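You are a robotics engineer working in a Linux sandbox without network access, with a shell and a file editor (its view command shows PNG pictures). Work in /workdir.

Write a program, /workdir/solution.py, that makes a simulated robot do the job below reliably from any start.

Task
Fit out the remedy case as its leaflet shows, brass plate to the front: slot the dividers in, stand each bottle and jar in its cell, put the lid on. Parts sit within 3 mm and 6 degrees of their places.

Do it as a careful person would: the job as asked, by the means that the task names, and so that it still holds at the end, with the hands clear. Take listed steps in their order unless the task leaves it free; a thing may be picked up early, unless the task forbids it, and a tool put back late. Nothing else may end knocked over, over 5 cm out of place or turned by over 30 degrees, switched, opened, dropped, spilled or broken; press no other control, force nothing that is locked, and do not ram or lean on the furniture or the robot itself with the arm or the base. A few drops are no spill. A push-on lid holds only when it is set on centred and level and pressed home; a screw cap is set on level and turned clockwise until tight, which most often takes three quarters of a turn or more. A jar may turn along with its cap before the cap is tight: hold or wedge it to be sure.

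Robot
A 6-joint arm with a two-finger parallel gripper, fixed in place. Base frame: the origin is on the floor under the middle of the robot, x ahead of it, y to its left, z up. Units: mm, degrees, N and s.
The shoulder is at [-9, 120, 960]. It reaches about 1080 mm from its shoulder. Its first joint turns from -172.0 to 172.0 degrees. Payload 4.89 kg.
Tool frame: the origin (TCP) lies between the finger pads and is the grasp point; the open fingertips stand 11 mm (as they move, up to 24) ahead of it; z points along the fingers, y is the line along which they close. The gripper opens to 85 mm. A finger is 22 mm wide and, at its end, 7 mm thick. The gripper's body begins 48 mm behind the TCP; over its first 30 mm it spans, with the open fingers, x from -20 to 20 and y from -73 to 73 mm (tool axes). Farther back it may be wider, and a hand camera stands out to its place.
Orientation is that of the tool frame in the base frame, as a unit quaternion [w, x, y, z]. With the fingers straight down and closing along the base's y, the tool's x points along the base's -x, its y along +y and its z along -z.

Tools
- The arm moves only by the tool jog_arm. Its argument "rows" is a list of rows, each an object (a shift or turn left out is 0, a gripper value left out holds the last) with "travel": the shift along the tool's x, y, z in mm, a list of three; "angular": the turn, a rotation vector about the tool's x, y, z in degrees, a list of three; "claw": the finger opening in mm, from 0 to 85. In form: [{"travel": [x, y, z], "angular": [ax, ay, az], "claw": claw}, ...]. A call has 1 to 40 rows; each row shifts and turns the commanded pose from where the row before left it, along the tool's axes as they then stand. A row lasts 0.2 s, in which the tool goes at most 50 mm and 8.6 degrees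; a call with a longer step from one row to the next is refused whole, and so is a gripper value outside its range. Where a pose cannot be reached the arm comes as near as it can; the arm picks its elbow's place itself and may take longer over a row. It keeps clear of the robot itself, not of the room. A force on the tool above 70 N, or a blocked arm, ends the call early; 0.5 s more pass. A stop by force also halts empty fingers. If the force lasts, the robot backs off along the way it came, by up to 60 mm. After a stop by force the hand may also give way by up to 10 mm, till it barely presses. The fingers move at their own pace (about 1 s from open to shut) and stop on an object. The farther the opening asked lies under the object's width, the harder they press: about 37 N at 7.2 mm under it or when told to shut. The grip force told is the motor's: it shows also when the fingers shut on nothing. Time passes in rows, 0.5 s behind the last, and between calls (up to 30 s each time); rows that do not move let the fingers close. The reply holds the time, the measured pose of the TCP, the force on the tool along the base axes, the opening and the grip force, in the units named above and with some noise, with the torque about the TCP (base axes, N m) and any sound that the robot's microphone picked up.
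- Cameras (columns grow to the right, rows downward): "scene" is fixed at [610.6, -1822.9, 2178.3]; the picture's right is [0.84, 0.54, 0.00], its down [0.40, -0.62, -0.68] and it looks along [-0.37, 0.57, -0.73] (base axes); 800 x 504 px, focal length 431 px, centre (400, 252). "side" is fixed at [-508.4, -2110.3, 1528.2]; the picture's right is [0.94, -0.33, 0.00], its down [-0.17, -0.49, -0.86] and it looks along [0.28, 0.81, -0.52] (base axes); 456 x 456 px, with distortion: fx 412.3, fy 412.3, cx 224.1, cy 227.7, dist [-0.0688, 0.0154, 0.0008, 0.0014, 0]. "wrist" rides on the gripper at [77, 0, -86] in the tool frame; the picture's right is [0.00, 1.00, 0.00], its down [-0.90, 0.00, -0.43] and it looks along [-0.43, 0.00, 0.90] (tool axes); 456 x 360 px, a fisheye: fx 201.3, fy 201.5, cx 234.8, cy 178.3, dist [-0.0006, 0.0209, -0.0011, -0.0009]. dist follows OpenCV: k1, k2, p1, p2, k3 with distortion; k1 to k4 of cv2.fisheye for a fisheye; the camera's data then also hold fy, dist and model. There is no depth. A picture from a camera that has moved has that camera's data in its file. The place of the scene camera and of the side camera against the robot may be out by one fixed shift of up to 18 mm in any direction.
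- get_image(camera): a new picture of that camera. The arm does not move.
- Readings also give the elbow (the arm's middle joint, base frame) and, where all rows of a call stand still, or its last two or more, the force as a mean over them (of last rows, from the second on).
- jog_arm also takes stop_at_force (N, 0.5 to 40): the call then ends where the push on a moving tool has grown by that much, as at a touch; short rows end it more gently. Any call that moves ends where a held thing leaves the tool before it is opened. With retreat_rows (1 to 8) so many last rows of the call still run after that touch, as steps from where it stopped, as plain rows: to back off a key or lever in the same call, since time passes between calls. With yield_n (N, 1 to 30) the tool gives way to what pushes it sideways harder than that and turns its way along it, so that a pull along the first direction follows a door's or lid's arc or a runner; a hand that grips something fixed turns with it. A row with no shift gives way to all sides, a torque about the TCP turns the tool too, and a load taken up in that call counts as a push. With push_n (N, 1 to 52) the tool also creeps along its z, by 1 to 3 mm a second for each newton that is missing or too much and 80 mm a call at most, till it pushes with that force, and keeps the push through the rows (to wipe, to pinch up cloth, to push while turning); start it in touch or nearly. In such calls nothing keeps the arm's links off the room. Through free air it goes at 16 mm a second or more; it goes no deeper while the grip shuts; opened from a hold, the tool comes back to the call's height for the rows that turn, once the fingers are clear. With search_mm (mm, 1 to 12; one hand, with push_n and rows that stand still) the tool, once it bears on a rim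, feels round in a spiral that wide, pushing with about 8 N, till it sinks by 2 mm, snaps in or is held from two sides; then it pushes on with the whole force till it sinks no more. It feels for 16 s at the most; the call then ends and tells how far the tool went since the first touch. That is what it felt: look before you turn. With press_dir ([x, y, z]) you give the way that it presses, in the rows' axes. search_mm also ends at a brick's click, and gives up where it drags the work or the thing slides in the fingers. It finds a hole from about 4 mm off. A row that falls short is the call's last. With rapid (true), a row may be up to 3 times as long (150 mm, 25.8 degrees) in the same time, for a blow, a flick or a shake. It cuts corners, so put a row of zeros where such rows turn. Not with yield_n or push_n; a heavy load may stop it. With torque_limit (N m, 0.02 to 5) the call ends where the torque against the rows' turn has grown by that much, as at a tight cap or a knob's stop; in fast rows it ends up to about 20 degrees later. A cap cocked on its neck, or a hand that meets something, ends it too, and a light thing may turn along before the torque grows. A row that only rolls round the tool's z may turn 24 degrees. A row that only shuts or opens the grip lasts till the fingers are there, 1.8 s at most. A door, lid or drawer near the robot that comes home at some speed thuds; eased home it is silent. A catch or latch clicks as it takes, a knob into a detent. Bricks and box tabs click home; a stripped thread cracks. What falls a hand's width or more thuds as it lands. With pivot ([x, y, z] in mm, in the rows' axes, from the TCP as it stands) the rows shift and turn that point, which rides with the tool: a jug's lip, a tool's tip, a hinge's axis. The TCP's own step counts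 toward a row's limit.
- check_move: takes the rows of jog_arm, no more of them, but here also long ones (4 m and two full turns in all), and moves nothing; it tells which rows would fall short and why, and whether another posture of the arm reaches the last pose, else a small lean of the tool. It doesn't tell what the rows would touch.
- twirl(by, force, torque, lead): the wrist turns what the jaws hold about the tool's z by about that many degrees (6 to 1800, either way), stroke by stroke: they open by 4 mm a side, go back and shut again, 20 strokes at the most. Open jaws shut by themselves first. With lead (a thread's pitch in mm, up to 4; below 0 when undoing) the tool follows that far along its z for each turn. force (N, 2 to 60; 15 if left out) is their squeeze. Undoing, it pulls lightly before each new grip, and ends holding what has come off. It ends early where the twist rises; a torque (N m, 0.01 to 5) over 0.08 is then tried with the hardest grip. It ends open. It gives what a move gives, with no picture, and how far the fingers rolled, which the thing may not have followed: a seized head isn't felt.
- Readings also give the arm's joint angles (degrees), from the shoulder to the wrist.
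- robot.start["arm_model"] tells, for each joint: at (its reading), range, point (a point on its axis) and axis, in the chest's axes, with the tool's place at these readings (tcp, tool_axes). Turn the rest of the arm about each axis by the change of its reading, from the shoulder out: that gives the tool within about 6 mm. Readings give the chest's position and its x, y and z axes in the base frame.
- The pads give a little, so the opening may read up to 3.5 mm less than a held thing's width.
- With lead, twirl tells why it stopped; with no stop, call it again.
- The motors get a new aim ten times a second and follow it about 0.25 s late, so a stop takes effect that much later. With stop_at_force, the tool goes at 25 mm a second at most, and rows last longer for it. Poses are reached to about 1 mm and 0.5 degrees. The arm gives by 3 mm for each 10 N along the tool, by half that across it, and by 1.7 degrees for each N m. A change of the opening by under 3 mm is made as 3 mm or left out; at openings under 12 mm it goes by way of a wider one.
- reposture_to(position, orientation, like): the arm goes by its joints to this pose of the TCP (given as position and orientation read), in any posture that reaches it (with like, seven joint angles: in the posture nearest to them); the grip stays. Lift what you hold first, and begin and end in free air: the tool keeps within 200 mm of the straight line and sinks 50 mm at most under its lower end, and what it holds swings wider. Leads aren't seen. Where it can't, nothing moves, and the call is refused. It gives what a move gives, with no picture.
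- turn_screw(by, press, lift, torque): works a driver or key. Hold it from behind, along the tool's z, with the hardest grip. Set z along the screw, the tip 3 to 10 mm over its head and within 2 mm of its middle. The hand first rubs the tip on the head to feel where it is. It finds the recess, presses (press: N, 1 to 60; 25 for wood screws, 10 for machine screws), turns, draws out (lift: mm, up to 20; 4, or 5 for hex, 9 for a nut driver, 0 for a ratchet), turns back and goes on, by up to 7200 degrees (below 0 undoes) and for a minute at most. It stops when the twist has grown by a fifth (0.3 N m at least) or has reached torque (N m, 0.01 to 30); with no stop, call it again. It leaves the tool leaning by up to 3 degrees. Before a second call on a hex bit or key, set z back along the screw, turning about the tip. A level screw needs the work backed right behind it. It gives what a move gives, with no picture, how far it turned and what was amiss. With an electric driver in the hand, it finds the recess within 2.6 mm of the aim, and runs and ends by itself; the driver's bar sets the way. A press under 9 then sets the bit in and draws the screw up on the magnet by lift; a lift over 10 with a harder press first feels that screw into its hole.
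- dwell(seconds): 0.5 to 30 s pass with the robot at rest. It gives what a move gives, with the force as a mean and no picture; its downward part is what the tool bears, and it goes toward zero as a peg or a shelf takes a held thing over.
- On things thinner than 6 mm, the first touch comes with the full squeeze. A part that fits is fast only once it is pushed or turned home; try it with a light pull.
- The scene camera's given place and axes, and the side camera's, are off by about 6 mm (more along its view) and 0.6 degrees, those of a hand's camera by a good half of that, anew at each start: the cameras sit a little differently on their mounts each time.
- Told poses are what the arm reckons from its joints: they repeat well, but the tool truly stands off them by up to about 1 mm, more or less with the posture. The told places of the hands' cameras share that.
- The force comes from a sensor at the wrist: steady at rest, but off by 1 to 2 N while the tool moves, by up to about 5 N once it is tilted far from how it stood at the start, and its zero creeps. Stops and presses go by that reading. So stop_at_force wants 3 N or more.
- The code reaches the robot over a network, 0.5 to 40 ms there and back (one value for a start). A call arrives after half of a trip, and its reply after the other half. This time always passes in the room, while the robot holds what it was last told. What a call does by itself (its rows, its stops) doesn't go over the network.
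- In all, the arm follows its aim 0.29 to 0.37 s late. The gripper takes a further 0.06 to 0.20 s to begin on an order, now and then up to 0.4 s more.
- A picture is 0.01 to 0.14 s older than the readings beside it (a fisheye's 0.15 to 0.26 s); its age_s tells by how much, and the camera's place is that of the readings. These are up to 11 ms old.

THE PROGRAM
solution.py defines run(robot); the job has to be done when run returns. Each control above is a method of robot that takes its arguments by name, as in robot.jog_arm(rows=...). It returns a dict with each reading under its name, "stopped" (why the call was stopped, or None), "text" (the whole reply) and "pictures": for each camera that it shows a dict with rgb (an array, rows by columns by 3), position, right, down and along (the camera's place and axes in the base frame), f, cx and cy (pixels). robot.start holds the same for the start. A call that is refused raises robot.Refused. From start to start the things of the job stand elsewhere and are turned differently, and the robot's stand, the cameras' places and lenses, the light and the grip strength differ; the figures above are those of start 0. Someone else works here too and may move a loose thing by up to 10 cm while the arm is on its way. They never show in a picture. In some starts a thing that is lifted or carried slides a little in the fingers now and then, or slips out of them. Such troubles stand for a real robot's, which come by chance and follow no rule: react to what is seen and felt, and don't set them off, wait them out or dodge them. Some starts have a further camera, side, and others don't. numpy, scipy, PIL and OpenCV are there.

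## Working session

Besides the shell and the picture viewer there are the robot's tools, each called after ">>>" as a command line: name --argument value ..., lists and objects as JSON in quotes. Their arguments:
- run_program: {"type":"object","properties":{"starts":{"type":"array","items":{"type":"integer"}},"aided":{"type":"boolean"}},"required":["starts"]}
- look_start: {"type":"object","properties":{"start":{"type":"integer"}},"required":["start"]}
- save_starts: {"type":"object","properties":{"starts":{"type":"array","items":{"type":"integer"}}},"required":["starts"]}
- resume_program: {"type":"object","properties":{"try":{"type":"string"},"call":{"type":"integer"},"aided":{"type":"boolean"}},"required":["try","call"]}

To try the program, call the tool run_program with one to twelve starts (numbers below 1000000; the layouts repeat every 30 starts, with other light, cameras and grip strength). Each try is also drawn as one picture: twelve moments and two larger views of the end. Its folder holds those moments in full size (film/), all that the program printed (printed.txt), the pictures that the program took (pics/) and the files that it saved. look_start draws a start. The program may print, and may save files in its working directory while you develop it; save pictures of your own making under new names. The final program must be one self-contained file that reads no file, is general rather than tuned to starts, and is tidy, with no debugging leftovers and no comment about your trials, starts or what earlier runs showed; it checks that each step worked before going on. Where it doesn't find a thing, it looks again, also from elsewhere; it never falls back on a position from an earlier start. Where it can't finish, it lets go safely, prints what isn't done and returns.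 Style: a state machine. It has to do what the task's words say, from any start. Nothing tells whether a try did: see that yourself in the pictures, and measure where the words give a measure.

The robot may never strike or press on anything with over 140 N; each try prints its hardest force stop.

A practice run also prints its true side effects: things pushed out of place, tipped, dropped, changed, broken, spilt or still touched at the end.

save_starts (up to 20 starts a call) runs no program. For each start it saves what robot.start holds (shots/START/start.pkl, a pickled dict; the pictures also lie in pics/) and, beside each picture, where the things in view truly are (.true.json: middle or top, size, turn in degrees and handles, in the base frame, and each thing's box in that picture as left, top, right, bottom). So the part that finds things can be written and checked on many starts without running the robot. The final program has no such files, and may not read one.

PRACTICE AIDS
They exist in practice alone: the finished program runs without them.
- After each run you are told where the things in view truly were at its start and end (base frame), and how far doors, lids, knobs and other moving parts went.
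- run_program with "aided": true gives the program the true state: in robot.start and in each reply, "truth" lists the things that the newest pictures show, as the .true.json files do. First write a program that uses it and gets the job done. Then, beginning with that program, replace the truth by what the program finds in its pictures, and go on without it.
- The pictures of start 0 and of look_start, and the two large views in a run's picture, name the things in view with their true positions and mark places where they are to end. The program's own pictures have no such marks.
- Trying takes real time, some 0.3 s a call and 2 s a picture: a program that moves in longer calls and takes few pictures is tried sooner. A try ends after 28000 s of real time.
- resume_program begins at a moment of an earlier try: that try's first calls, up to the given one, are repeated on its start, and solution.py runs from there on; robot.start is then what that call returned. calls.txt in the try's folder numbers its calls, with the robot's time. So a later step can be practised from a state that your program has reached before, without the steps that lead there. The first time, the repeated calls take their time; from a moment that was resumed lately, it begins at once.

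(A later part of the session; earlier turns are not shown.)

>>> run_program --starts '[2,3,4,5,6,7,8,9,10,11,12,16]' --aided true

```text
start 2: the program ran to its end; ended at 729 s after 617 calls; force stops 0; side effects: none; picture: runs/014_start2/film.png
truly, at the start (base frame, mm): short divider middle [747.0, 302.0, 775.0], turned -98.0 degrees; short divider middle [742.0, 263.0, 775.0], turned -98.0 degrees; short divider middle [736.0, 223.0, 775.0], turned -98.0 degrees; short divider middle [731.0, 183.0, 775.0], turned -98.0 degrees; long divider middle [831.0, 231.0, 775.0], turned -98.0 degrees; hawthorn tincture bottle middle [518.0, -142.0, 791.0], turned -14.0 degrees; valerian tincture bottle middle [595.0, 262.0, 791.0], turned -98.0 degrees; arnica tincture bottle middle [589.0, -272.0, 791.0], turned -98.0 degrees; thyme tincture bottle middle [638.0, 166.0, 791.0], turned -98.0 degrees; yarrow tincture bottle middle [517.0, -323.0, 791.0], turned -98.0 degrees; corked violet jar middle [607.0, 351.0, 792.0], turned -98.0 degrees; corked marigold jar middle [586.0, -332.0, 792.0], turned -98.0 degrees; corked sage jar middle [533.0, -204.0, 792.0], turned -98.0 degrees; corked rose jar middle [582.0, 198.0, 792.0], turned -98.0 degrees; corked linden jar middle [590.0, -196.0, 792.0], turned 29.0 degrees; case lid middle [726.0, -265.0, 796.0], turned -98.0 degrees
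truly, at the end (base frame, mm): short divider middle [678.0, 60.0, 782.0], turned -98.0 degrees; short divider middle [672.0, 20.0, 782.0], turned -98.0 degrees; short divider middle [661.0, -59.0, 782.0], turned -98.0 degrees; long divider middle [670.0, 0.0, 782.0], turned -98.0 degrees; hawthorn tincture bottle middle [699.0, 78.0, 801.0], turned -14.0 degrees; valerian tincture bottle middle [695.0, 37.0, 801.0], turned -94.0 degrees; arnica tincture bottle middle [689.0, -2.0, 801.0], turned -97.0 degrees; thyme tincture bottle middle [684.0, -43.0, 801.0], turned -98.0 degrees; yarrow tincture bottle middle [678.0, -82.0, 801.0], turned -98.0 degrees; corked violet jar middle [661.0, 82.0, 802.0], turned -98.0 degrees; corked marigold jar middle [655.0, 44.0, 802.0], turned -93.0 degrees; corked sage jar middle [650.0, 3.0, 802.0], turned -98.0 degrees; corked rose jar middle [644.0, -37.0, 802.0], turned -98.0 degrees; corked linden jar middle [638.0, -76.0, 802.0], turned 29.0 degrees; case lid middle [670.0, 1.0, 844.0], turned -98.0 degrees; remedy case middle [669.0, 0.0, 780.0], turned -98.0 degrees
arnica bottle: the part slipped out of the fingers
The case is fitted out and its lid is on.

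start 3: the program ran to its end; ended at 678 s after 611 calls; force stops 0; side effects: none; picture: runs/014_start3/film.png
truly, at the start (base frame, mm): short divider middle [709.0, 382.0, 775.0], turned -86.0 degrees; short divider middle [712.0, 342.0, 775.0], turned -86.0 degrees; short divider middle [715.0, 302.0, 775.0], turned -86.0 degrees; short divider middle [718.0, 262.0, 775.0], turned -86.0 degrees; long divider middle [806.0, 329.0, 775.0], turned -86.0 degrees; hawthorn tincture bottle middle [593.0, -98.0, 791.0], turned -86.0 degrees; valerian tincture bottle middle [586.0, 313.0, 791.0], turned 139.0 degrees; arnica tincture bottle middle [671.0, -212.0, 791.0], turned -86.0 degrees; thyme tincture bottle middle [630.0, 226.0, 791.0], turned -86.0 degrees; yarrow tincture bottle middle [611.0, -277.0, 791.0], turned -86.0 degrees; corked violet jar middle [562.0, 402.0, 792.0], turned -86.0 degrees; corked marigold jar middle [680.0, -272.0, 792.0], turned -86.0 degrees; corked sage jar middle [602.0, -157.0, 792.0], turned -86.0 degrees; corked rose jar middle [568.0, 247.0, 792.0], turned -86.0 degrees; corked linden jar middle [665.0, -122.0, 792.0], turned -86.0 degrees; case lid middle [804.0, -178.0, 796.0], turned -86.0 degrees
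truly, at the end (base frame, mm): short divider middle [691.0, 130.0, 782.0], turned -86.0 degrees; short divider middle [697.0, 50.0, 782.0], turned -85.0 degrees; long divider middle [695.0, 70.0, 782.0], turned -85.0 degrees; hawthorn tincture bottle middle [708.0, 152.0, 801.0], turned -86.0 degrees; valerian tincture bottle middle [711.0, 111.0, 801.0], turned 139.0 degrees; arnica tincture bottle middle [715.0, 70.0, 801.0], turned -86.0 degrees; thyme tincture bottle middle [719.0, 32.0, 801.0], turned -86.0 degrees; yarrow tincture bottle middle [721.0, -8.0, 801.0], turned -86.0 degrees; corked violet jar middle [668.0, 149.0, 802.0], turned -86.0 degrees; corked marigold jar middle [672.0, 109.0, 802.0], turned -86.0 degrees; corked sage jar middle [675.0, 68.0, 802.0], turned -86.0 degrees; corked rose jar middle [679.0, 29.0, 802.0], turned -86.0 degrees; corked linden jar middle [681.0, -12.0, 802.0], turned -86.0 degrees; case lid middle [695.0, 70.0, 844.0], turned -86.0 degrees; remedy case middle [695.0, 70.0, 780.0], turned -86.0 degrees; cream work board middle [696.0, 70.0, 753.0], turned -86.0 degrees
The case is fitted out and its lid is on.

start 4: the program ran to its end; ended at 801 s after 757 calls; force stops 0; side effects: none; picture: runs/014_start4/film.png
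truly, at the start (base frame, mm): short divider middle [954.0, 218.0, 775.0], turned -104.0 degrees; short divider middle [944.0, 179.0, 775.0], turned -104.0 degrees; short divider middle [934.0, 140.0, 775.0], turned -104.0 degrees; short divider middle [925.0, 101.0, 775.0], turned -104.0 degrees; long divider middle [1029.0, 137.0, 775.0], turned -104.0 degrees; hawthorn tincture bottle middle [694.0, -202.0, 791.0], turned -104.0 degrees; valerian tincture bottle middle [795.0, 212.0, 791.0], turned 37.0 degrees; arnica tincture bottle middle [711.0, -343.0, 791.0], turned -106.0 degrees; thyme tincture bottle middle [830.0, 94.0, 791.0], turned -104.0 degrees; yarrow tincture bottle middle [656.0, -378.0, 791.0], turned -104.0 degrees; corked violet jar middle [819.0, 297.0, 792.0], turned -118.0 degrees; corked marigold jar middle [724.0, -395.0, 792.0], turned -104.0 degrees; corked sage jar middle [692.0, -274.0, 792.0], turned 132.0 degrees; corked rose jar middle [778.0, 133.0, 792.0], turned -104.0 degrees; corked linden jar middle [755.0, -248.0, 792.0], turned -104.0 degrees; case lid middle [870.0, -344.0, 796.0], turned -104.0 degrees
truly, at the end (base frame, mm): short divider middle [859.0, -16.0, 782.0], turned -105.0 degrees; short divider middle [839.0, -94.0, 782.0], turned -104.0 degrees; short divider middle [829.0, -133.0, 782.0], turned -104.0 degrees; long divider middle [844.0, -75.0, 782.0], turned -104.0 degrees; hawthorn tincture bottle middle [884.0, -1.0, 801.0], turned -102.0 degrees; valerian tincture bottle middle [874.0, -40.0, 801.0], turned 37.0 degrees; arnica tincture bottle middle [864.0, -80.0, 801.0], turned -106.0 degrees; thyme tincture bottle middle [854.0, -118.0, 801.0], turned -104.0 degrees; yarrow tincture bottle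 middle [844.0, -157.0, 801.0], turned -104.0 degrees; corked violet jar middle [844.0, 7.0, 802.0], turned -117.0 degrees; corked marigold jar middle [834.0, -32.0, 802.0], turned -105.0 degrees; corked sage jar middle [825.0, -69.0, 802.0], turned 132.0 degrees; corked rose jar middle [815.0, -108.0, 802.0], turned -104.0 degrees; corked linden jar middle [805.0, -148.0, 802.0], turned -104.0 degrees; case lid middle [844.0, -75.0, 844.0], turned -104.0 degrees; remedy case middle [844.0, -74.0, 780.0], turned -104.0 degrees
long divider: it is out of reach
long divider: it is out of reach
lid: it did not go in
lid: it did not go in
lid: it did not go in
lid: it did not go in
lid: it did not go in
The case is fitted out and its lid is on.

start 5: the program ran to its end; ended at 979 s after 812 calls; force stops 0; side effects: none; picture: runs/014_start5/film.png
truly, at the start (base frame, mm): short divider middle [810.0, 262.0, 775.0], turned -96.0 degrees; short divider middle [806.0, 223.0, 775.0], turned -96.0 degrees; short divider middle [801.0, 183.0, 775.0], turned -96.0 degrees; short divider middle [796.0, 143.0, 775.0], turned -96.0 degrees; long divider middle [896.0, 192.0, 775.0], turned -96.0 degrees; hawthorn tincture bottle middle [608.0, -188.0, 791.0], turned -96.0 degrees; valerian tincture bottle middle [659.0, 219.0, 791.0], turned -96.0 degrees; arnica tincture bottle middle [685.0, -308.0, 791.0], turned -97.0 degrees; thyme tincture bottle middle [711.0, 139.0, 791.0], turned 144.0 degrees; yarrow tincture bottle middle [593.0, -367.0, 791.0], turned -96.0 degrees; corked violet jar middle [669.0, 308.0, 792.0], turned -96.0 degrees; corked marigold jar middle [653.0, -390.0, 792.0], turned 47.0 degrees; corked sage jar middle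 [606.0, -248.0, 792.0], turned -96.0 degrees; corked rose jar middle [647.0, 155.0, 792.0], turned -96.0 degrees; corked linden jar middle [680.0, -241.0, 792.0], turned 70.0 degrees; case lid middle [801.0, -305.0, 796.0], turned -96.0 degrees
truly, at the end (base frame, mm): short divider middle [740.0, 20.0, 782.0], turned -94.0 degrees; short divider middle [737.0, -20.0, 782.0], turned -94.0 degrees; short divider middle [735.0, -60.0, 782.0], turned -94.0 degrees; short divider middle [732.0, -100.0, 782.0], turned -93.0 degrees; long divider middle [736.0, -40.0, 782.0], turned -94.0 degrees; hawthorn tincture bottle middle [761.0, 37.0, 801.0], turned -96.0 degrees; valerian tincture bottle middle [759.0, 0.0, 801.0], turned -97.0 degrees; arnica tincture bottle middle [757.0, -42.0, 801.0], turned -100.0 degrees; thyme tincture bottle middle [752.0, -82.0, 801.0], turned 144.0 degrees; yarrow tincture bottle middle [752.0, -122.0, 801.0], turned -96.0 degrees; corked violet jar middle [721.0, 42.0, 802.0], turned -96.0 degrees; corked marigold jar middle [719.0, 2.0, 802.0], turned 47.0 degrees; corked sage jar middle [715.0, -38.0, 802.0], turned -97.0 degrees; corked rose jar middle [714.0, -79.0, 802.0], turned -97.0 degrees; corked linden jar middle [711.0, -118.0, 802.0], turned 71.0 degrees; case lid middle [737.0, -39.0, 844.0], turned -94.0 degrees
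short divider 1: it did not go in
short divider 4: it did not go in
short divider 4: the rack is not where it was
short divider 4: it did not go in
short divider 4: the rack is not where it was
short divider 4: it did not go in
lid: the part slipped out of the fingers
lid: it did not go in
lid: it did not go in
lid: it did not go in
lid: it did not go in
lid: it did not go in
lid: it did not go in
The case is fitted out and its lid is on.

start 6: the program ran to its end; ended at 805 s after 677 calls; force stops 0; side effects: none; picture: runs/014_start6/film.png
truly, at the start (base frame, mm): short divider middle [875.0, 229.0, 775.0], turned -100.0 degrees; short divider middle [868.0, 189.0, 775.0], turned -100.0 degrees; short divider middle [861.0, 150.0, 775.0], turned -100.0 degrees; short divider middle [854.0, 110.0, 775.0], turned -100.0 degrees; long divider middle [956.0, 153.0, 775.0], turned -100.0 degrees; hawthorn tincture bottle middle [645.0, -208.0, 791.0], turned -100.0 degrees; valerian tincture bottle middle [722.0, 195.0, 791.0], turned -100.0 degrees; arnica tincture bottle middle [693.0, -338.0, 791.0], turned -100.0 degrees; thyme tincture bottle middle [760.0, 97.0, 791.0], turned -100.0 degrees; yarrow tincture bottle middle [618.0, -386.0, 791.0], turned -100.0 degrees; corked violet jar middle [754.0, 280.0, 792.0], turned -178.0 degrees; corked marigold jar middle [671.0, -400.0, 792.0], turned -104.0 degrees; corked sage jar middle [639.0, -268.0, 792.0], turned -100.0 degrees; corked rose jar middle [706.0, 132.0, 792.0], turned -100.0 degrees; corked linden jar middle [718.0, -239.0, 792.0], turned 153.0 degrees; case lid middle [830.0, -337.0, 796.0], turned -100.0 degrees
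truly, at the end (base frame, mm): long divider middle [785.0, -70.0, 782.0], turned -100.0 degrees; hawthorn tincture bottle middle [819.0, 4.0, 801.0], turned -100.0 degrees; valerian tincture bottle middle [812.0, -36.0, 801.0], turned -100.0 degrees; arnica tincture bottle middle [802.0, -73.0, 801.0], turned -100.0 degrees; thyme tincture bottle middle [798.0, -113.0, 801.0], turned -96.0 degrees; yarrow tincture bottle middle [790.0, -153.0, 801.0], turned -93.0 degrees; corked violet jar middle [779.0, 12.0, 802.0], turned -178.0 degrees; corked marigold jar middle [772.0, -26.0, 802.0], turned -103.0 degrees; corked sage jar middle [766.0, -67.0, 802.0], turned -94.0 degrees; corked rose jar middle [759.0, -106.0, 802.0], turned -100.0 degrees; corked linden jar middle [752.0, -145.0, 802.0], turned 154.0 degrees; case lid middle [785.0, -70.0, 844.0], turned -100.0 degrees; remedy case middle [784.0, -70.0, 780.0], turned -100.0 degrees; cream work board middle [786.0, -70.0, 753.0], turned -100.0 degrees; remedy case leaflet middle [1098.0, -120.0, 873.0], turned -98.0 degrees
short divider 3: it did not go in
long divider: the part slipped out of the fingers
arnica bottle: it did not go in
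arnica bottle: it did not go in
The case is fitted out and its lid is on.

start 7: the program ran to its end; ended at 299 s after 259 calls; force stops 0; side effects: none; picture: runs/014_start7/film.png
truly, at the start (base frame, mm): short divider middle [703.0, 460.0, 775.0], turned -82.0 degrees; short divider middle [709.0, 421.0, 775.0], turned -82.0 degrees; short divider middle [715.0, 381.0, 775.0], turned -82.0 degrees; short divider middle [721.0, 342.0, 775.0], turned -82.0 degrees; long divider middle [804.0, 415.0, 775.0], turned -82.0 degrees; hawthorn tincture bottle middle [623.0, -26.0, 791.0], turned -82.0 degrees; valerian tincture bottle middle [568.0, 380.0, 791.0], turned -82.0 degrees; arnica tincture bottle middle [710.0, -135.0, 791.0], turned -82.0 degrees; thyme tincture bottle middle [636.0, 299.0, 791.0], turned -82.0 degrees; yarrow tincture bottle middle [654.0, -204.0, 791.0], turned -82.0 degrees; corked violet jar middle [555.0, 469.0, 792.0], turned -82.0 degrees; corked marigold jar middle [707.0, -192.0, 792.0], turned 58.0 degrees; corked sage jar middle [637.0, -85.0, 792.0], turned -82.0 degrees; corked rose jar middle [573.0, 315.0, 792.0], turned -82.0 degrees; corked linden jar middle [707.0, -63.0, 792.0], turned -148.0 degrees; case lid middle [840.0, -91.0, 796.0], turned -82.0 degrees
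truly, at the end (base frame, mm): short divider middle [703.0, 460.0, 775.0], turned -82.0 degrees; short divider middle [709.0, 421.0, 775.0], turned -82.0 degrees; short divider middle [709.0, 187.0, 764.0], turned -160.0 degrees; short divider middle [722.0, 89.0, 782.0], turned -82.0 degrees; long divider middle [804.0, 415.0, 775.0], turned -82.0 degrees; hawthorn tincture bottle middle [623.0, -26.0, 791.0], turned -82.0 degrees; valerian tincture bottle middle [568.0, 380.0, 791.0], turned -82.0 degrees; arnica tincture bottle middle [710.0, -135.0, 791.0], turned -82.0 degrees; thyme tincture bottle middle [636.0, 299.0, 791.0], turned -82.0 degrees; yarrow tincture bottle middle [654.0, -204.0, 791.0], turned -82.0 degrees; corked violet jar middle [555.0, 469.0, 792.0], turned -82.0 degrees; corked marigold jar middle [707.0, -192.0, 792.0], turned 58.0 degrees; corked sage jar middle [637.0, -85.0, 792.0], turned -82.0 degrees; corked rose jar middle [573.0, 315.0, 792.0], turned -82.0 degrees; corked linden jar middle [707.0, -63.0, 792.0], turned -148.0 degrees; case lid middle [840.0, -91.0, 796.0], turned -82.0 degrees
short divider 2: the part slipped out of the fingers
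short divider 2: the fingers shut to 20 mm
short divider 2: the fingers shut to 20 mm
short divider 2: the fingers shut to 20 mm
short divider 2: the fingers shut to 20 mm
short divider 2: the fingers shut to 20 mm
short divider 2: the fingers shut to 20 mm
short divider 2: the fingers shut to 20 mm
short divider 2: the fingers shut to 20 mm
Not done: short divider 2, short divider 3, short divider 4, long divider, hawthorn bottle, valerian bottle, arnica bottle, thyme bottle, yarrow bottle, violet jar, marigold jar, sage jar, rose jar, linden jar, lid

start 8: the program ran to its end; ended at 711 s after 612 calls; force stops 0; side effects: none; picture: runs/014_start8/film.png
truly, at the start (base frame, mm): short divider middle [623.0, 494.0, 775.0], turned -81.0 degrees; short divider middle [629.0, 454.0, 775.0], turned -81.0 degrees; short divider middle [636.0, 415.0, 775.0], turned -81.0 degrees; short divider middle [643.0, 376.0, 775.0], turned -81.0 degrees; long divider middle [724.0, 450.0, 775.0], turned -81.0 degrees; hawthorn tincture bottle middle [539.0, 7.0, 791.0], turned -64.0 degrees; valerian tincture bottle middle [490.0, 411.0, 791.0], turned -81.0 degrees; arnica tincture bottle middle [627.0, -105.0, 791.0], turned 37.0 degrees; thyme tincture bottle middle [559.0, 331.0, 791.0], turned -81.0 degrees; yarrow tincture bottle middle [586.0, -171.0, 791.0], turned -81.0 degrees; corked violet jar middle [456.0, 514.0, 792.0], turned 158.0 degrees; corked marigold jar middle [655.0, -160.0, 792.0], turned -81.0 degrees; corked sage jar middle [567.0, -53.0, 792.0], turned -81.0 degrees; corked rose jar middle [480.0, 355.0, 792.0], turned -154.0 degrees; corked linden jar middle [626.0, -12.0, 792.0], turned -81.0 degrees; case lid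 middle [770.0, -54.0, 796.0], turned -81.0 degrees
truly, at the end (base frame, mm): short divider middle [628.0, 241.0, 782.0], turned -81.0 degrees; short divider middle [634.0, 201.0, 782.0], turned -80.0 degrees; short divider middle [648.0, 124.0, 782.0], turned -80.0 degrees; long divider middle [638.0, 182.0, 782.0], turned -80.0 degrees; hawthorn tincture bottle middle [645.0, 263.0, 801.0], turned -66.0 degrees; valerian tincture bottle middle [652.0, 225.0, 801.0], turned -81.0 degrees; arnica tincture bottle middle [658.0, 186.0, 801.0], turned 37.0 degrees; thyme tincture bottle middle [664.0, 146.0, 801.0], turned -80.0 degrees; yarrow tincture bottle middle [670.0, 107.0, 801.0], turned -81.0 degrees; corked violet jar middle [607.0, 258.0, 802.0], turned 158.0 degrees; corked marigold jar middle [613.0, 218.0, 802.0], turned -81.0 degrees; corked sage jar middle [620.0, 178.0, 802.0], turned -80.0 degrees; corked rose jar middle [626.0, 140.0, 802.0], turned -153.0 degrees; corked linden jar middle [632.0, 100.0, 802.0], turned -80.0 degrees; case lid middle [639.0, 182.0, 844.0], turned -80.0 degrees; remedy case middle [638.0, 182.0, 780.0], turned -80.0 degrees
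The case is fitted out and its lid is on.

start 9: the program ran to its end; ended at 1220 s after 1088 calls; force stops 0; side effects: none; picture: runs/014_start9/film.png
truly, at the start (base frame, mm): short divider middle [942.0, 146.0, 775.0], turned -105.0 degrees; short divider middle [922.0, 69.0, 775.0], turned -105.0 degrees; short divider middle [912.0, 30.0, 775.0], turned -105.0 degrees; long divider middle [1017.0, 64.0, 775.0], turned -105.0 degrees; hawthorn tincture bottle middle [677.0, -270.0, 791.0], turned -105.0 degrees; valerian tincture bottle middle [787.0, 125.0, 791.0], turned -105.0 degrees; arnica tincture bottle middle [715.0, -404.0, 791.0], turned -105.0 degrees; thyme tincture bottle middle [817.0, 24.0, 791.0], turned -105.0 degrees; yarrow tincture bottle middle [636.0, -446.0, 791.0], turned -105.0 degrees; corked violet jar middle [820.0, 181.0, 792.0], turned 76.0 degrees; corked marigold jar middle [704.0, -464.0, 792.0], turned -105.0 degrees; corked sage jar middle [667.0, -330.0, 792.0], turned -105.0 degrees; corked rose jar middle [765.0, 63.0, 792.0], turned -105.0 degrees; corked linden jar middle [738.0, -317.0, 792.0], turned -105.0 degrees; case lid middle [852.0, -414.0, 796.0], turned -105.0 degrees
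truly, at the end (base frame, mm): long divider middle [828.0, -144.0, 782.0], turned -104.0 degrees; hawthorn tincture bottle middle [866.0, -70.0, 801.0], turned -105.0 degrees; arnica tincture bottle middle [846.0, -148.0, 801.0], turned -105.0 degrees; thyme tincture bottle middle [836.0, -189.0, 801.0], turned -104.0 degrees; yarrow tincture bottle middle [828.0, -225.0, 801.0], turned -106.0 degrees; corked marigold jar middle [817.0, -100.0, 802.0], turned -105.0 degrees; corked sage jar middle [809.0, -139.0, 802.0], turned -105.0 degrees; corked rose jar middle [798.0, -178.0, 802.0], turned -105.0 degrees; corked linden jar middle [789.0, -217.0, 802.0], turned -105.0 degrees; case lid middle [828.0, -144.0, 844.0], turned -104.0 degrees; remedy case middle [828.0, -143.0, 780.0], turned -104.0 degrees; cream work board middle [829.0, -145.0, 753.0], turned -105.0 degrees; remedy case leaflet middle [1103.0, -288.0, 873.0], turned -109.0 degrees
lid: it did not go in
lid: it did not go in
lid: it did not go in
lid: it did not go in
lid: it did not go in
lid: it did not go in
lid: it did not go in
lid: it did not go in
lid: it does not go in
lid: it did not go in
lid: it did not go in
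lid: it did not go in
lid: it did not go in
lid: it did not go in
lid: it did not go in
lid: it did not go in
lid: it did not go in
lid: it does not go in
lid: it did not go in
lid: it did not go in
lid: it did not go in
lid: it did not go in
lid: it did not go in
lid: it did not go in
The case is fitted out and its lid is on.

start 10: the program ran to its end; ended at 724 s after 601 calls; force stops 0; side effects: none; picture: runs/014_start10/film.png
truly, at the start (base frame, mm): short divider middle [555.0, 624.0, 775.0], turned -76.0 degrees; short divider middle [565.0, 585.0, 775.0], turned -76.0 degrees; short divider middle [575.0, 546.0, 775.0], turned -76.0 degrees; short divider middle [584.0, 508.0, 775.0], turned -76.0 degrees; long divider middle [660.0, 589.0, 775.0], turned -76.0 degrees; hawthorn tincture bottle middle [525.0, 132.0, 791.0], turned -76.0 degrees; valerian tincture bottle middle [429.0, 530.0, 791.0], turned -76.0 degrees; arnica tincture bottle middle [622.0, 32.0, 791.0], turned -76.0 degrees; thyme tincture bottle middle [505.0, 456.0, 791.0], turned -76.0 degrees; yarrow tincture bottle middle [574.0, -42.0, 791.0], turned -76.0 degrees; corked violet jar middle [407.0, 618.0, 792.0], turned -76.0 degrees; corked marigold jar middle [642.0, -25.0, 792.0], turned -76.0 degrees; corked sage jar middle [544.0, 75.0, 792.0], turned -76.0 degrees; corked rose jar middle [440.0, 466.0, 792.0], turned -76.0 degrees; corked linden jar middle [600.0, 120.0, 792.0], turned -76.0 degrees; case lid middle [747.0, 90.0, 796.0], turned -76.0 degrees
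truly, at the end (base frame, mm): short divider middle [581.0, 372.0, 782.0], turned -76.0 degrees; long divider middle [595.0, 314.0, 782.0], turned -76.0 degrees; hawthorn tincture bottle middle [596.0, 398.0, 801.0], turned -75.0 degrees; valerian tincture bottle middle [606.0, 357.0, 801.0], turned -76.0 degrees; arnica tincture bottle middle [615.0, 319.0, 801.0], turned -75.0 degrees; thyme tincture bottle middle [625.0, 281.0, 801.0], turned -76.0 degrees; yarrow tincture bottle middle [633.0, 241.0, 801.0], turned -76.0 degrees; corked violet jar middle [558.0, 387.0, 802.0], turned -76.0 degrees; corked marigold jar middle [566.0, 349.0, 802.0], turned -75.0 degrees; corked sage jar middle [577.0, 310.0, 802.0], turned -75.0 degrees; corked rose jar middle [585.0, 271.0, 802.0], turned -76.0 degrees; corked linden jar middle [595.0, 232.0, 802.0], turned -76.0 degrees; case lid middle [595.0, 314.0, 844.0], turned -76.0 degrees; remedy case middle [595.0, 314.0, 780.0], turned -76.0 degrees; cream work board middle [597.0, 315.0, 753.0], turned -76.0 degrees; remedy case leaflet middle [916.0, 190.0, 873.0], turned -77.0 degrees
The case is fitted out and its lid is on.

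start 11: the program ran to its end; ended at 719 s after 600 calls; force stops 0; side effects: none; picture: runs/014_start11/film.png
truly, at the start (base frame, mm): short divider middle [613.0, 557.0, 775.0], turned -78.0 degrees; short divider middle [622.0, 517.0, 775.0], turned -78.0 degrees; short divider middle [630.0, 478.0, 775.0], turned -78.0 degrees; short divider middle [639.0, 439.0, 775.0], turned -78.0 degrees; long divider middle [717.0, 518.0, 775.0], turned -78.0 degrees; hawthorn tincture bottle middle [586.0, 59.0, 791.0], turned -105.0 degrees; valerian tincture bottle middle [484.0, 467.0, 791.0], turned -78.0 degrees; arnica tincture bottle middle [651.0, -39.0, 791.0], turned -144.0 degrees; thyme tincture bottle middle [557.0, 391.0, 791.0], turned -78.0 degrees; yarrow tincture bottle middle [610.0, -109.0, 791.0], turned -78.0 degrees; corked violet jar middle [467.0, 531.0, 792.0], turned -142.0 degrees; corked marigold jar middle [667.0, -115.0, 792.0], turned 29.0 degrees; corked sage jar middle [580.0, -10.0, 792.0], turned 141.0 degrees; corked rose jar middle [493.0, 403.0, 792.0], turned -78.0 degrees; corked linden jar middle [641.0, 51.0, 792.0], turned -78.0 degrees; case lid middle [787.0, 16.0, 796.0], turned -78.0 degrees
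truly, at the end (base frame, mm): short divider middle [631.0, 304.0, 782.0], turned -78.0 degrees; short divider middle [639.0, 265.0, 782.0], turned -78.0 degrees; short divider middle [655.0, 187.0, 782.0], turned -78.0 degrees; long divider middle [643.0, 246.0, 782.0], turned -78.0 degrees; hawthorn tincture bottle middle [645.0, 329.0, 801.0], turned -105.0 degrees; valerian tincture bottle middle [655.0, 289.0, 801.0], turned -78.0 degrees; arnica tincture bottle middle [664.0, 250.0, 801.0], turned -143.0 degrees; thyme tincture bottle middle [670.0, 212.0, 801.0], turned -77.0 degrees; yarrow tincture bottle middle [680.0, 173.0, 801.0], turned -77.0 degrees; corked violet jar middle [607.0, 321.0, 802.0], turned -142.0 degrees; corked marigold jar middle [615.0, 281.0, 802.0], turned 26.0 degrees; corked sage jar middle [622.0, 242.0, 802.0], turned 141.0 degrees; corked rose jar middle [632.0, 202.0, 802.0], turned -78.0 degrees; corked linden jar middle [639.0, 164.0, 802.0], turned -74.0 degrees; case lid middle [643.0, 246.0, 844.0], turned -78.0 degrees; remedy case middle [643.0, 246.0, 780.0], turned -78.0 degrees
The case is fitted out and its lid is on.

start 12: the program ran to its end; ended at 759 s after 664 calls; force stops 0; side effects: none; picture: runs/014_start12/film.png
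truly, at the start (base frame, mm): short divider middle [733.0, 331.0, 775.0], turned -91.0 degrees; short divider middle [732.0, 291.0, 775.0], turned -91.0 degrees; short divider middle [732.0, 251.0, 775.0], turned -91.0 degrees; short divider middle [731.0, 211.0, 775.0], turned -91.0 degrees; long divider middle [825.0, 269.0, 775.0], turned -91.0 degrees; hawthorn tincture bottle middle [576.0, -137.0, 791.0], turned -91.0 degrees; valerian tincture bottle middle [605.0, 268.0, 791.0], turned -123.0 degrees; arnica tincture bottle middle [644.0, -258.0, 791.0], turned -91.0 degrees; thyme tincture bottle middle [641.0, 172.0, 791.0], turned -45.0 degrees; yarrow tincture bottle middle [578.0, -317.0, 791.0], turned -91.0 degrees; corked violet jar middle [588.0, 363.0, 792.0], turned -91.0 degrees; corked marigold jar middle [648.0, -318.0, 792.0], turned -91.0 degrees; corked sage jar middle [580.0, -197.0, 792.0], turned -91.0 degrees; corked rose jar middle [581.0, 208.0, 792.0], turned -91.0 degrees; corked linden jar middle [645.0, -168.0, 792.0], turned -91.0 degrees; case lid middle [779.0, -235.0, 796.0], turned -91.0 degrees
truly, at the end (base frame, mm): short divider middle [693.0, 82.0, 782.0], turned -91.0 degrees; short divider middle [692.0, 41.0, 782.0], turned -91.0 degrees; short divider middle [691.0, -38.0, 782.0], turned -91.0 degrees; long divider middle [692.0, 21.0, 782.0], turned -91.0 degrees; hawthorn tincture bottle middle [713.0, 101.0, 801.0], turned -90.0 degrees; valerian tincture bottle middle [713.0, 62.0, 801.0], turned -120.0 degrees; arnica tincture bottle middle [712.0, 22.0, 801.0], turned -86.0 degrees; thyme tincture bottle middle [712.0, -20.0, 801.0], turned -46.0 degrees; yarrow tincture bottle middle [710.0, -59.0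, 801.0], turned -90.0 degrees; corked violet jar middle [674.0, 101.0, 802.0], turned -87.0 degrees; corked marigold jar middle [674.0, 62.0, 802.0], turned -91.0 degrees; corked sage jar middle [673.0, 22.0, 802.0], turned -92.0 degrees; corked rose jar middle [672.0, -17.0, 802.0], turned -90.0 degrees; corked linden jar middle [670.0, -58.0, 802.0], turned -91.0 degrees; case lid middle [692.0, 21.0, 844.0], turned -91.0 degrees; remedy case middle [692.0, 21.0, 780.0], turned -91.0 degrees
long divider: the part slipped out of the fingers
long divider: the part slipped out of the fingers
lid: it did not go in
The case is fitted out and its lid is on.

start 16: the program ran to its end; ended at 1559 s after 1333 calls; force stops 0; side effects: none; picture: runs/014_start16/film.png
truly, at the start (base frame, mm): short divider middle [809.0, 471.0, 775.0], turned -84.0 degrees; short divider middle [814.0, 431.0, 775.0], turned -84.0 degrees; short divider middle [818.0, 391.0, 775.0], turned -84.0 degrees; short divider middle [823.0, 351.0, 775.0], turned -84.0 degrees; long divider middle [908.0, 422.0, 775.0], turned -84.0 degrees; hawthorn tincture bottle middle [713.0, -13.0, 791.0], turned -84.0 degrees; valerian tincture bottle middle [672.0, 395.0, 791.0], turned -84.0 degrees; arnica tincture bottle middle [796.0, -125.0, 791.0], turned -84.0 degrees; thyme tincture bottle middle [737.0, 312.0, 791.0], turned -84.0 degrees; yarrow tincture bottle middle [738.0, -191.0, 791.0], turned -84.0 degrees; corked violet jar middle [658.0, 452.0, 792.0], turned 144.0 degrees; corked marigold jar middle [808.0, -184.0, 792.0], turned -84.0 degrees; corked sage jar middle [725.0, -72.0, 792.0], turned -84.0 degrees; corked rose jar middle [674.0, 330.0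, 792.0], turned -84.0 degrees; corked linden jar middle [786.0, -35.0, 792.0], turned -84.0 degrees; case lid middle [927.0, -84.0, 796.0], turned -84.0 degrees
truly, at the end (base frame, mm): short divider middle [798.0, 218.0, 782.0], turned -82.0 degrees; short divider middle [809.0, 139.0, 782.0], turned -82.0 degrees; long divider middle [806.0, 159.0, 782.0], turned -82.0 degrees; hawthorn tincture bottle middle [813.0, 241.0, 801.0], turned -84.0 degrees; valerian tincture bottle middle [819.0, 201.0, 801.0], turned -84.0 degrees; arnica tincture bottle middle [825.0, 160.0, 801.0], turned -84.0 degrees; thyme tincture bottle middle [831.0, 119.0, 801.0], turned -85.0 degrees; yarrow tincture bottle middle [838.0, 82.0, 801.0], turned -84.0 degrees; corked violet jar middle [774.0, 234.0, 802.0], turned 144.0 degrees; corked marigold jar middle [782.0, 195.0, 802.0], turned -83.0 degrees; corked sage jar middle [789.0, 155.0, 802.0], turned -84.0 degrees; corked rose jar middle [791.0, 117.0, 802.0], turned -83.0 degrees; corked linden jar middle [798.0, 75.0, 802.0], turned -84.0 degrees; case lid middle [805.0, 159.0, 844.0], turned -82.0 degrees; remedy case middle [806.0, 159.0, 780.0], turned -82.0 degrees; cream work board middle [809.0, 159.0, 753.0], turned -84.0 degrees
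short divider 2: it did not go in
short divider 2: it did not go in
short divider 2: it did not go in
short divider 2: the rack is not where it was
short divider 2: it did not go in
short divider 2: the rack is not where it was
short divider 2: it did not go in
short divider 2: the rack is not where it was
short divider 4: it did not go in
long divider: it did not go in
long divider: it did not go in
long divider: it did not go in
long divider: the rack is not where it was
long divider: it did not go in
long divider: the rack is not where it was
long divider: it did not go in
long divider: the rack is not where it was
long divider: it did not go in
lid: it is not to be seen
lid: it is not to be seen
lid: it is not to be seen
lid: it did not go in
lid: it did not go in
lid: it did not go in
The case is fitted out and its lid is on.
```

```bash
cd /workdir; python src/summ.py 014 | grep -v "draw_out lid" | cut -c1-170 | head -150
```

```text
== 014_start2 end t 723.8
  113 pick arnica bottle t 385.9   ! Dropped t 393.6 in pick from pick [-0.2  0.3 30.2]
  114 start_over arnica bottle t 393.6 <- 
== 014_start3 end t 673.6
  204 verify rose jar  fit #88 [ 0.5 -0.5 -0.1 0. 0. 0. ] 0.44 true [0.8 0. 0.3] tilt 0
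== 014_start4 end t 796.0
  65 start_over long divider t 229.6 <- 
  68 start_over long divider t 233.3 <- 
  71 locate long divider  fit #36 [0. 2.8 0. 0. 0. 0. ] 0.72 true [ 1. -3.2 -0.8] tilt 0
== 014_start5 end t 973.9
  12 insert short divider 1  fit #12 [-3.3 1.3 -0.3 0. 0.1 0. ] 0.85 true [ 3. -1.5 -19.6] tilt 1
  15 draw_out short divider 1 t 60.3 <- touch 4.0 short of aim [-0.4 0.5 10.2] F [-0.6 0.4 0.9]
  16 level short divider 1 t 62.9 <- 
  64 draw_out short divider 4 t 235.2 <- touch 5.0 short of aim [-1.1 0.6 3.1] F [ 0.2 0.9
  65 level short divider 4 t 238.0 <- 
  66 put_back short divider 4 t 249.3 <- 
  79 draw_out short divider 4 t 307.1 <- touch 5.0 short of aim [-1.8 -0.3 6.1] F [0.5 1. 0.5]
  80 level short divider 4 t 309.9 <- 
  81 put_back short divider 4 t 321.2 <- 
  83 put_back short divider 4  fit #35 case [-1.9 0.7 0. 0. 0. 1. ] 0.54 
  94 draw_out short divider 4 t 378.5 <- touch 5.0 short of aim [-2.6 0.1 10.1] F [0.2 1. 0.7]
  95 level short divider 4 t 381.3 <- 
  121 verify long divider  fit #49 [ 2. -2.2 -0.5 0. -2.9 0. ] 0.38 true [-0.4 1.7 0.1] tilt 0
  239 locate rose jar  fit #97 [ 0.5 -0.8 0. 0. 0. 0. ] 0.42 true [-0.2 -0.6 -0.4] tilt 0 col 0.03
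  249 verify rose jar  fit #100 [3.2 0. 1.1 0. 0. 0. ] 0.40 true [-2.2 -0.5 -1.5] tilt 0
  FINAL [' yarro [ 1.5 -2.8 -0.4] tilt 0 ']
  273 pick lid t 861.6   ! Dropped t 870.2 in pick from pick [ 0.1  0.1 29.9]
  274 start_over lid t 870.2 <- 
  298 insert lid  fit #117 [ 5.8 1.6 -0.9 2.4 -3.3 0.4] 0.95 true [-1.5 0.8 0.9] tilt 4
  302 insert lid  fit #118 [ 6.9 1.6 -0.5 2.6 -4.1 0.2] 0.95 true [-1.3 1. 0.4] tilt 5
  306 insert lid  fit #119 [ 8.1 2.3 -0.1 3.1 -4.8 -0. ] 0.95 true [-1.6 1. -0.1] tilt 6
== 014_start6 end t 799.0
  43 draw_out short divider 3 t 161.0 <- touch 4.0 short of aim [0.2 0.2 8.3] F [0.2 0.5 0.3]
  44 level short divider 3 t 163.9 <- 
  76 pick long divider t 269.2   ! Dropped t 277.6 in pick from pick [-0.   0.8 83.6]
  77 start_over long divider t 277.6 <- 
  79 locate long divider  fit #36 [ 0. -5.1 0. 0. 0. -0. ] 0.69 true [ 1.3 2.4 -0.9] tilt 8
  80 locate long divider  fit #37 [0. 0.1 0. 0. 0. 0.1] 0.57 true [ 1.3 2.3 -0.9] tilt 8
  81 locate long divider  fit #37 [ 0. -0.2 0. 0. 0. 0. ] 0.63 true [ 1.3 2.5 -0.9] tilt 8
  129 insert arnica bottle  fit #59 [-2.6 -0.6 -2.1 -0.5 4.3 0. ] 0.68 true [-0.7 -0.6 1.7] tilt 0
  132 draw_out arnica bottle t 455.5 <- touch 5.0 short of aim [-0. -0.2 42.3] F [-0.3 0.7 -1.2]
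  134 insert arnica bottle  fit #60 [-2.5 -0.4 -2.2 -0.4 4.1 0. ] 0.65 true [-0.3 -0.3 2.2] tilt 1
  137 draw_out arnica bottle t 470.1 <- touch 5.0 short of aim [-0.3 0.4 43.9] F [ 0. -0.4
  168 insert yarrow bottle  fit #73 [ 1.2 -0.2 -4.2 -0.2 0.1 0. ] 0.67 true [-0.8 -0. 1.2] tilt 0
== 014_start7 end t 297.4
  26 insert short divider 2 t 90.5   ! Dropped t 93.5 in insert from pick [  15.4 -249.9  101.4]
  27 start_over short divider 2 t 93.5 <- 
  29 locate short divider 2  fit #17 [0. 0.6 0. 0. 0. 0.4] 0.45 true [-0.4 40.4 0.4] tilt 0
  30 locate short divider 2  fit #18 [ 0. 0.5 0. 0. 0. -0. ] 0.52 true [-0.4 39.9 0.4] tilt 0
  31 locate short divider 2  fit #18 [ 0. -0.2 0. 0. 0. -0.2] 0.46 true [-0.6 40.2 0.4] tilt 0
  37 locate short divider 2  fit #22 [ 0. -0.3 0. 0. 0. 0.1] 0.48 true [-0.7 41.7 0.4] tilt 0
  38 locate short divider 2  fit #23 [0. 0. 0. 0. 0. 0.3] 0.48 true [-0.5 41.7 0.4] tilt 0
  39 locate short divider 2  fit #23 [0. 1.1 0. 0. 0. 0.4] 0.47 true [-0.2 40.6 0.4] tilt 0
  45 locate short divider 2  fit #27 [0. 0.5 0. 0. 0. 0.8] 0.48 true [-0.3 40.8 0.4] tilt 0
  46 locate short divider 2  fit #28 [ 0. 0.2 0. 0. 0. -0.2] 0.58 true [-0.5 40.6 0.4] tilt 0
  47 locate short divider 2  fit #28 [ 0. -0.1 0. 0. 0. -0.1] 0.46 true [-0.5 40.7 0.4] tilt 0
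  53 locate short divider 2  fit #32 [0. 0.4 0. 0. 0. 0.5] 0.47 true [-0.3 40.6 0.4] tilt 0
  54 locate short divider 2  fit #33 [ 0. 0.2 0. 0. 0. -0. ] 0.47 true [-0.3 40.4 0.4] tilt 0
  55 locate short divider 2  fit #33 [ 0. -1.3 0. 0. 0. -0.4] 0.43 true [-0.6 41.7 0.4] tilt 0
  61 locate short divider 2  fit #37 [ 0. -0.7 0. 0. 0. 0.2] 0.44 true [-0.6 42.1 0.4] tilt 0
  62 locate short divider 2  fit #38 [ 0. 1.5 0. 0. 0. -0.1] 0.50 true [-0.7 40.6 0.4] tilt 0
  63 locate short divider 2  fit #38 [ 0. -1.5 0. 0. 0. -0.5] 0.44 true [-1. 42. 0.4] tilt 0
  69 locate short divider 2  fit #42 [ 0. -0.3 0. 0. 0. 0.2] 0.47 true [-1. 41.5 0.4] tilt 0
  70 locate short divider 2  fit #43 [0. 1.2 0. 0. 0. 0.5] 0.60 true [-0.7 40.3 0.4] tilt 0
  71 locate short divider 2  fit #43 [ 0. -0.1 0. 0. 0. -0.2] 0.50 true [-0.8 40.4 0.4] tilt 0
  77 locate short divider 2  fit #47 [ 0. -0.1 0. 0. 0. -0.1] 0.45 true [-1.1 41.8 0.4] tilt 0
  78 locate short divider 2  fit #48 [0. 1.1 0. 0. 0. 1. ] 0.58 true [-0.4 40.7 0.4] tilt 0
  79 locate short divider 2  fit #48 [ 0. 0. 0. 0. 0. -0.] 0.46 true [-0.4 40.6 0.4] tilt 0
  85 locate short divider 2  fit #52 [ 0. -0.3 0. 0. 0. 0. ] 0.46 true [-0.6 41.7 0.4] tilt 0
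  86 locate short divider 2  fit #53 [ 0. 0.1 0. 0. 0. -0.1] 0.54 true [-0.7 41.6 0.4] tilt 0
  87 locate short divider 2  fit #53 [0. 0. 0. 0. 0. 0.] 0.49 true [-0.7 41.6 0.4] tilt 0
  90 give_up short divider 2 t 297.4 <- 
== 014_start8 end t 705.9
  156 insert violet jar  fit #71 [-1.9 0.2 4.4 -0.1 -0.6 0. ] 0.53 true [ 2.6 -0.2 -5.5] tilt 0
== 014_start9 end t 1214.5
  70 insert long divider  fit #35 [ 1.5 -0.4 0.7 0. 0.1 0. ] 0.66 true [-2.9 0.1 -0.4] tilt 1
  205 verify rose jar  fit #88 [-0.1 -2. 1.2 0. 0. 0. ] 0.38 true [ 0.4 0.7 -1.4] tilt 0
  209 locate linden jar  fit #125 [-0. -0.1 0. 0. 0. 0. ] 0.44 true [-1. 0.8 -0.2] tilt 0 col 0.05
  211 locate linden jar  fit #126 [ 0.2 -0.1 0. 0. 0. 0. ] 0.43 true [-0.8 0.8 -0.2] tilt 0 col 0.09
  221 verify linden jar  fit #129 [ 3.1 -2. -1.5 0. 0. 0. ] 0.39 true [-2.2 1.7 1.3] tilt 0
  260 insert lid  fit #142 [ 0.3 4.2 0.5 3. -0.1 0.5] 0.96 true [-0.2 -0.1 0.5] tilt 3
  263 put_back lid t 932.1 <- 
  304 put_back lid t 1083.2 <- 
  FINAL [' short [ 0.2 -38.9 -0.2] tilt 0 ']
== 014_start10 end t 718.8
== 014_start11 end t 714.2
  FINAL [' short [ 0.1 38.8 0.1] tilt 0 ']
== 014_start12 end t 754.1
  69 pick long divider t 229.1   ! Dropped t 238.3 in pick from pick [-0.4 -0.3 29.7]
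  70 start_over long divider t 238.3 <- 
  77 pick long divider t 247.2   ! Dropped t 256.6 in pick from pick [-0.7 -0.1 30.1]
  78 start_over long divider t 256.6 <- 
  FINAL [' short [-0.4 39.5 0. ] tilt 0 ']
== 014_start16 end t 1553.3
  20 locate short divider 2  fit #15 [0. 3. 0. 0. 0. 1.1] 0.72 true [-1.6 -2.6 -0.2] tilt 0
  29 draw_out short divider 2 t 113.5 <- touch 5.0 short of aim [-0.2 0.2 2.1] F [ 0.2 0.2
  30 level short divider 2 t 116.4 <- 
  36 draw_out short divider 2 t 150.0 <- touch 5.0 short of aim [-1.3 -0.9 2.3] F [ 0.9 -0.6
  42 draw_out short divider 2 t 174.4 <- touch 5.0 short of aim [-0.9 -0.6 5.2] F [ 0.9 -0.3
  43 level short divider 2 t 177.3 <- 
  44 put_back short divider 2 t 188.5 <- 
  57 draw_out short divider 2 t 244.9 <- touch 5.0 short of aim [-1.1 0.1 -0.3] F [-0.7 -0.3 -0.1]
  58 level short divider 2 t 247.8 <- 
  59 put_back short divider 2 t 260.1 <- 
  72 draw_out short divider 2 t 317.6 <- touch 5.0 short of aim [-0.6 -0.4 0.8] F [-0.5 0.3 0.2]
  73 level short divider 2 t 320.6 <- 
  74 put_back short divider 2 t 332.1 <- 
  89 verify short divider 2  fit #38 case [-1.8 -0.3 0. 0. 0. 0.2] 0.61 
  116 draw_out short divider 4 t 487.2 <- touch 5.0 short of aim [ 0.2 0.2 26. ] F [
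  117 level short divider 4 t 490.3 <- 
  139 draw_out long divider t 579.1 <- touch 5.0 short of aim [0.1 0.6 4.7] F [ 0.1 -2.4
  140 level long divider t 582.0 <- 
  146 draw_out long divider t 615.9 <- touch 5.0 short of aim [-0.4 1. 4.7] F [-0.3 0.2 1.3]
  147 draw_out long divider  fit #58 case [-2.2 1.6 0. 0. 0. 0. ] 0.56 
  152 draw_out long divider t 644.6 <- touch 5.0 short of aim [-0.4 -0.9 5.1] F [ 0.3 -3.2
  153 level long divider t 647.5 <- 
  154 put_back long divider t 659.7 <- 
  156 put_back long divider  fit #61 case [1.9 0.2 0. 0. 0. 0.1] 0.60 
  167 draw_out long divider t 722.6 <- touch 5.0 short of aim [ 0.3 0.7 38.4] F [ 0.6
  168 level long divider t 725.5 <- 
  169 put_back long divider t 736.9 <- 
  182 draw_out long divider t 797.0 <- touch 5.0 short of aim [0.6 0.7 1.9] F [-0.6 -0.2 2.2]
  183 level long divider t 799.9 <- 
  184 put_back long divider t 811.3 <- 
  186 put_back long divider  fit #71 case [-1.7 0.2 0. 0. 0. 0. ] 0.58 
  198 draw_out long divider t 872.1 <- touch 5.0 short of aim [-0.1 1.4 7.7] F [-0.2 0. 1.6]
  199 level long divider t 875.0 <- 
  208 verify long divider  fit #77 [ 0.3 0.5 -1.1 0. -0.4 0. ] 0.39 true [-0.6 -0.5 0.9] tilt 0
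  279 verify yarrow bottle  fit #108 case [ 1.9 -0.1 0. 0. 0. 0.1] 0.60 
  321 verify sage jar  fit #123 case [-2.4 0. 0. 0. 0. -0.1] 0.54 
  336 verify rose jar  fit #128 [2.1 1.1 0.5 0. 0. 0. ] 0.47 true [-3. 0.2 -0.6] tilt 0
  FINAL [' thyme [-1.1 -2.7 -0.2] tilt 0 ', ' sage  [ 2.8 -0.7 -0.2] tilt 0 ']
  361 locate lid  fit #201 [0.9 0.6 0. 0. 0. 0.4] 0.45 true [-2.7 -0.4 0.3] tilt 0
  FINAL [' thyme [-1.1 -2.7 -0.2] tilt 0 ', ' sage  [ 2.8 -0.7 -0.2] tilt 0 ']
```

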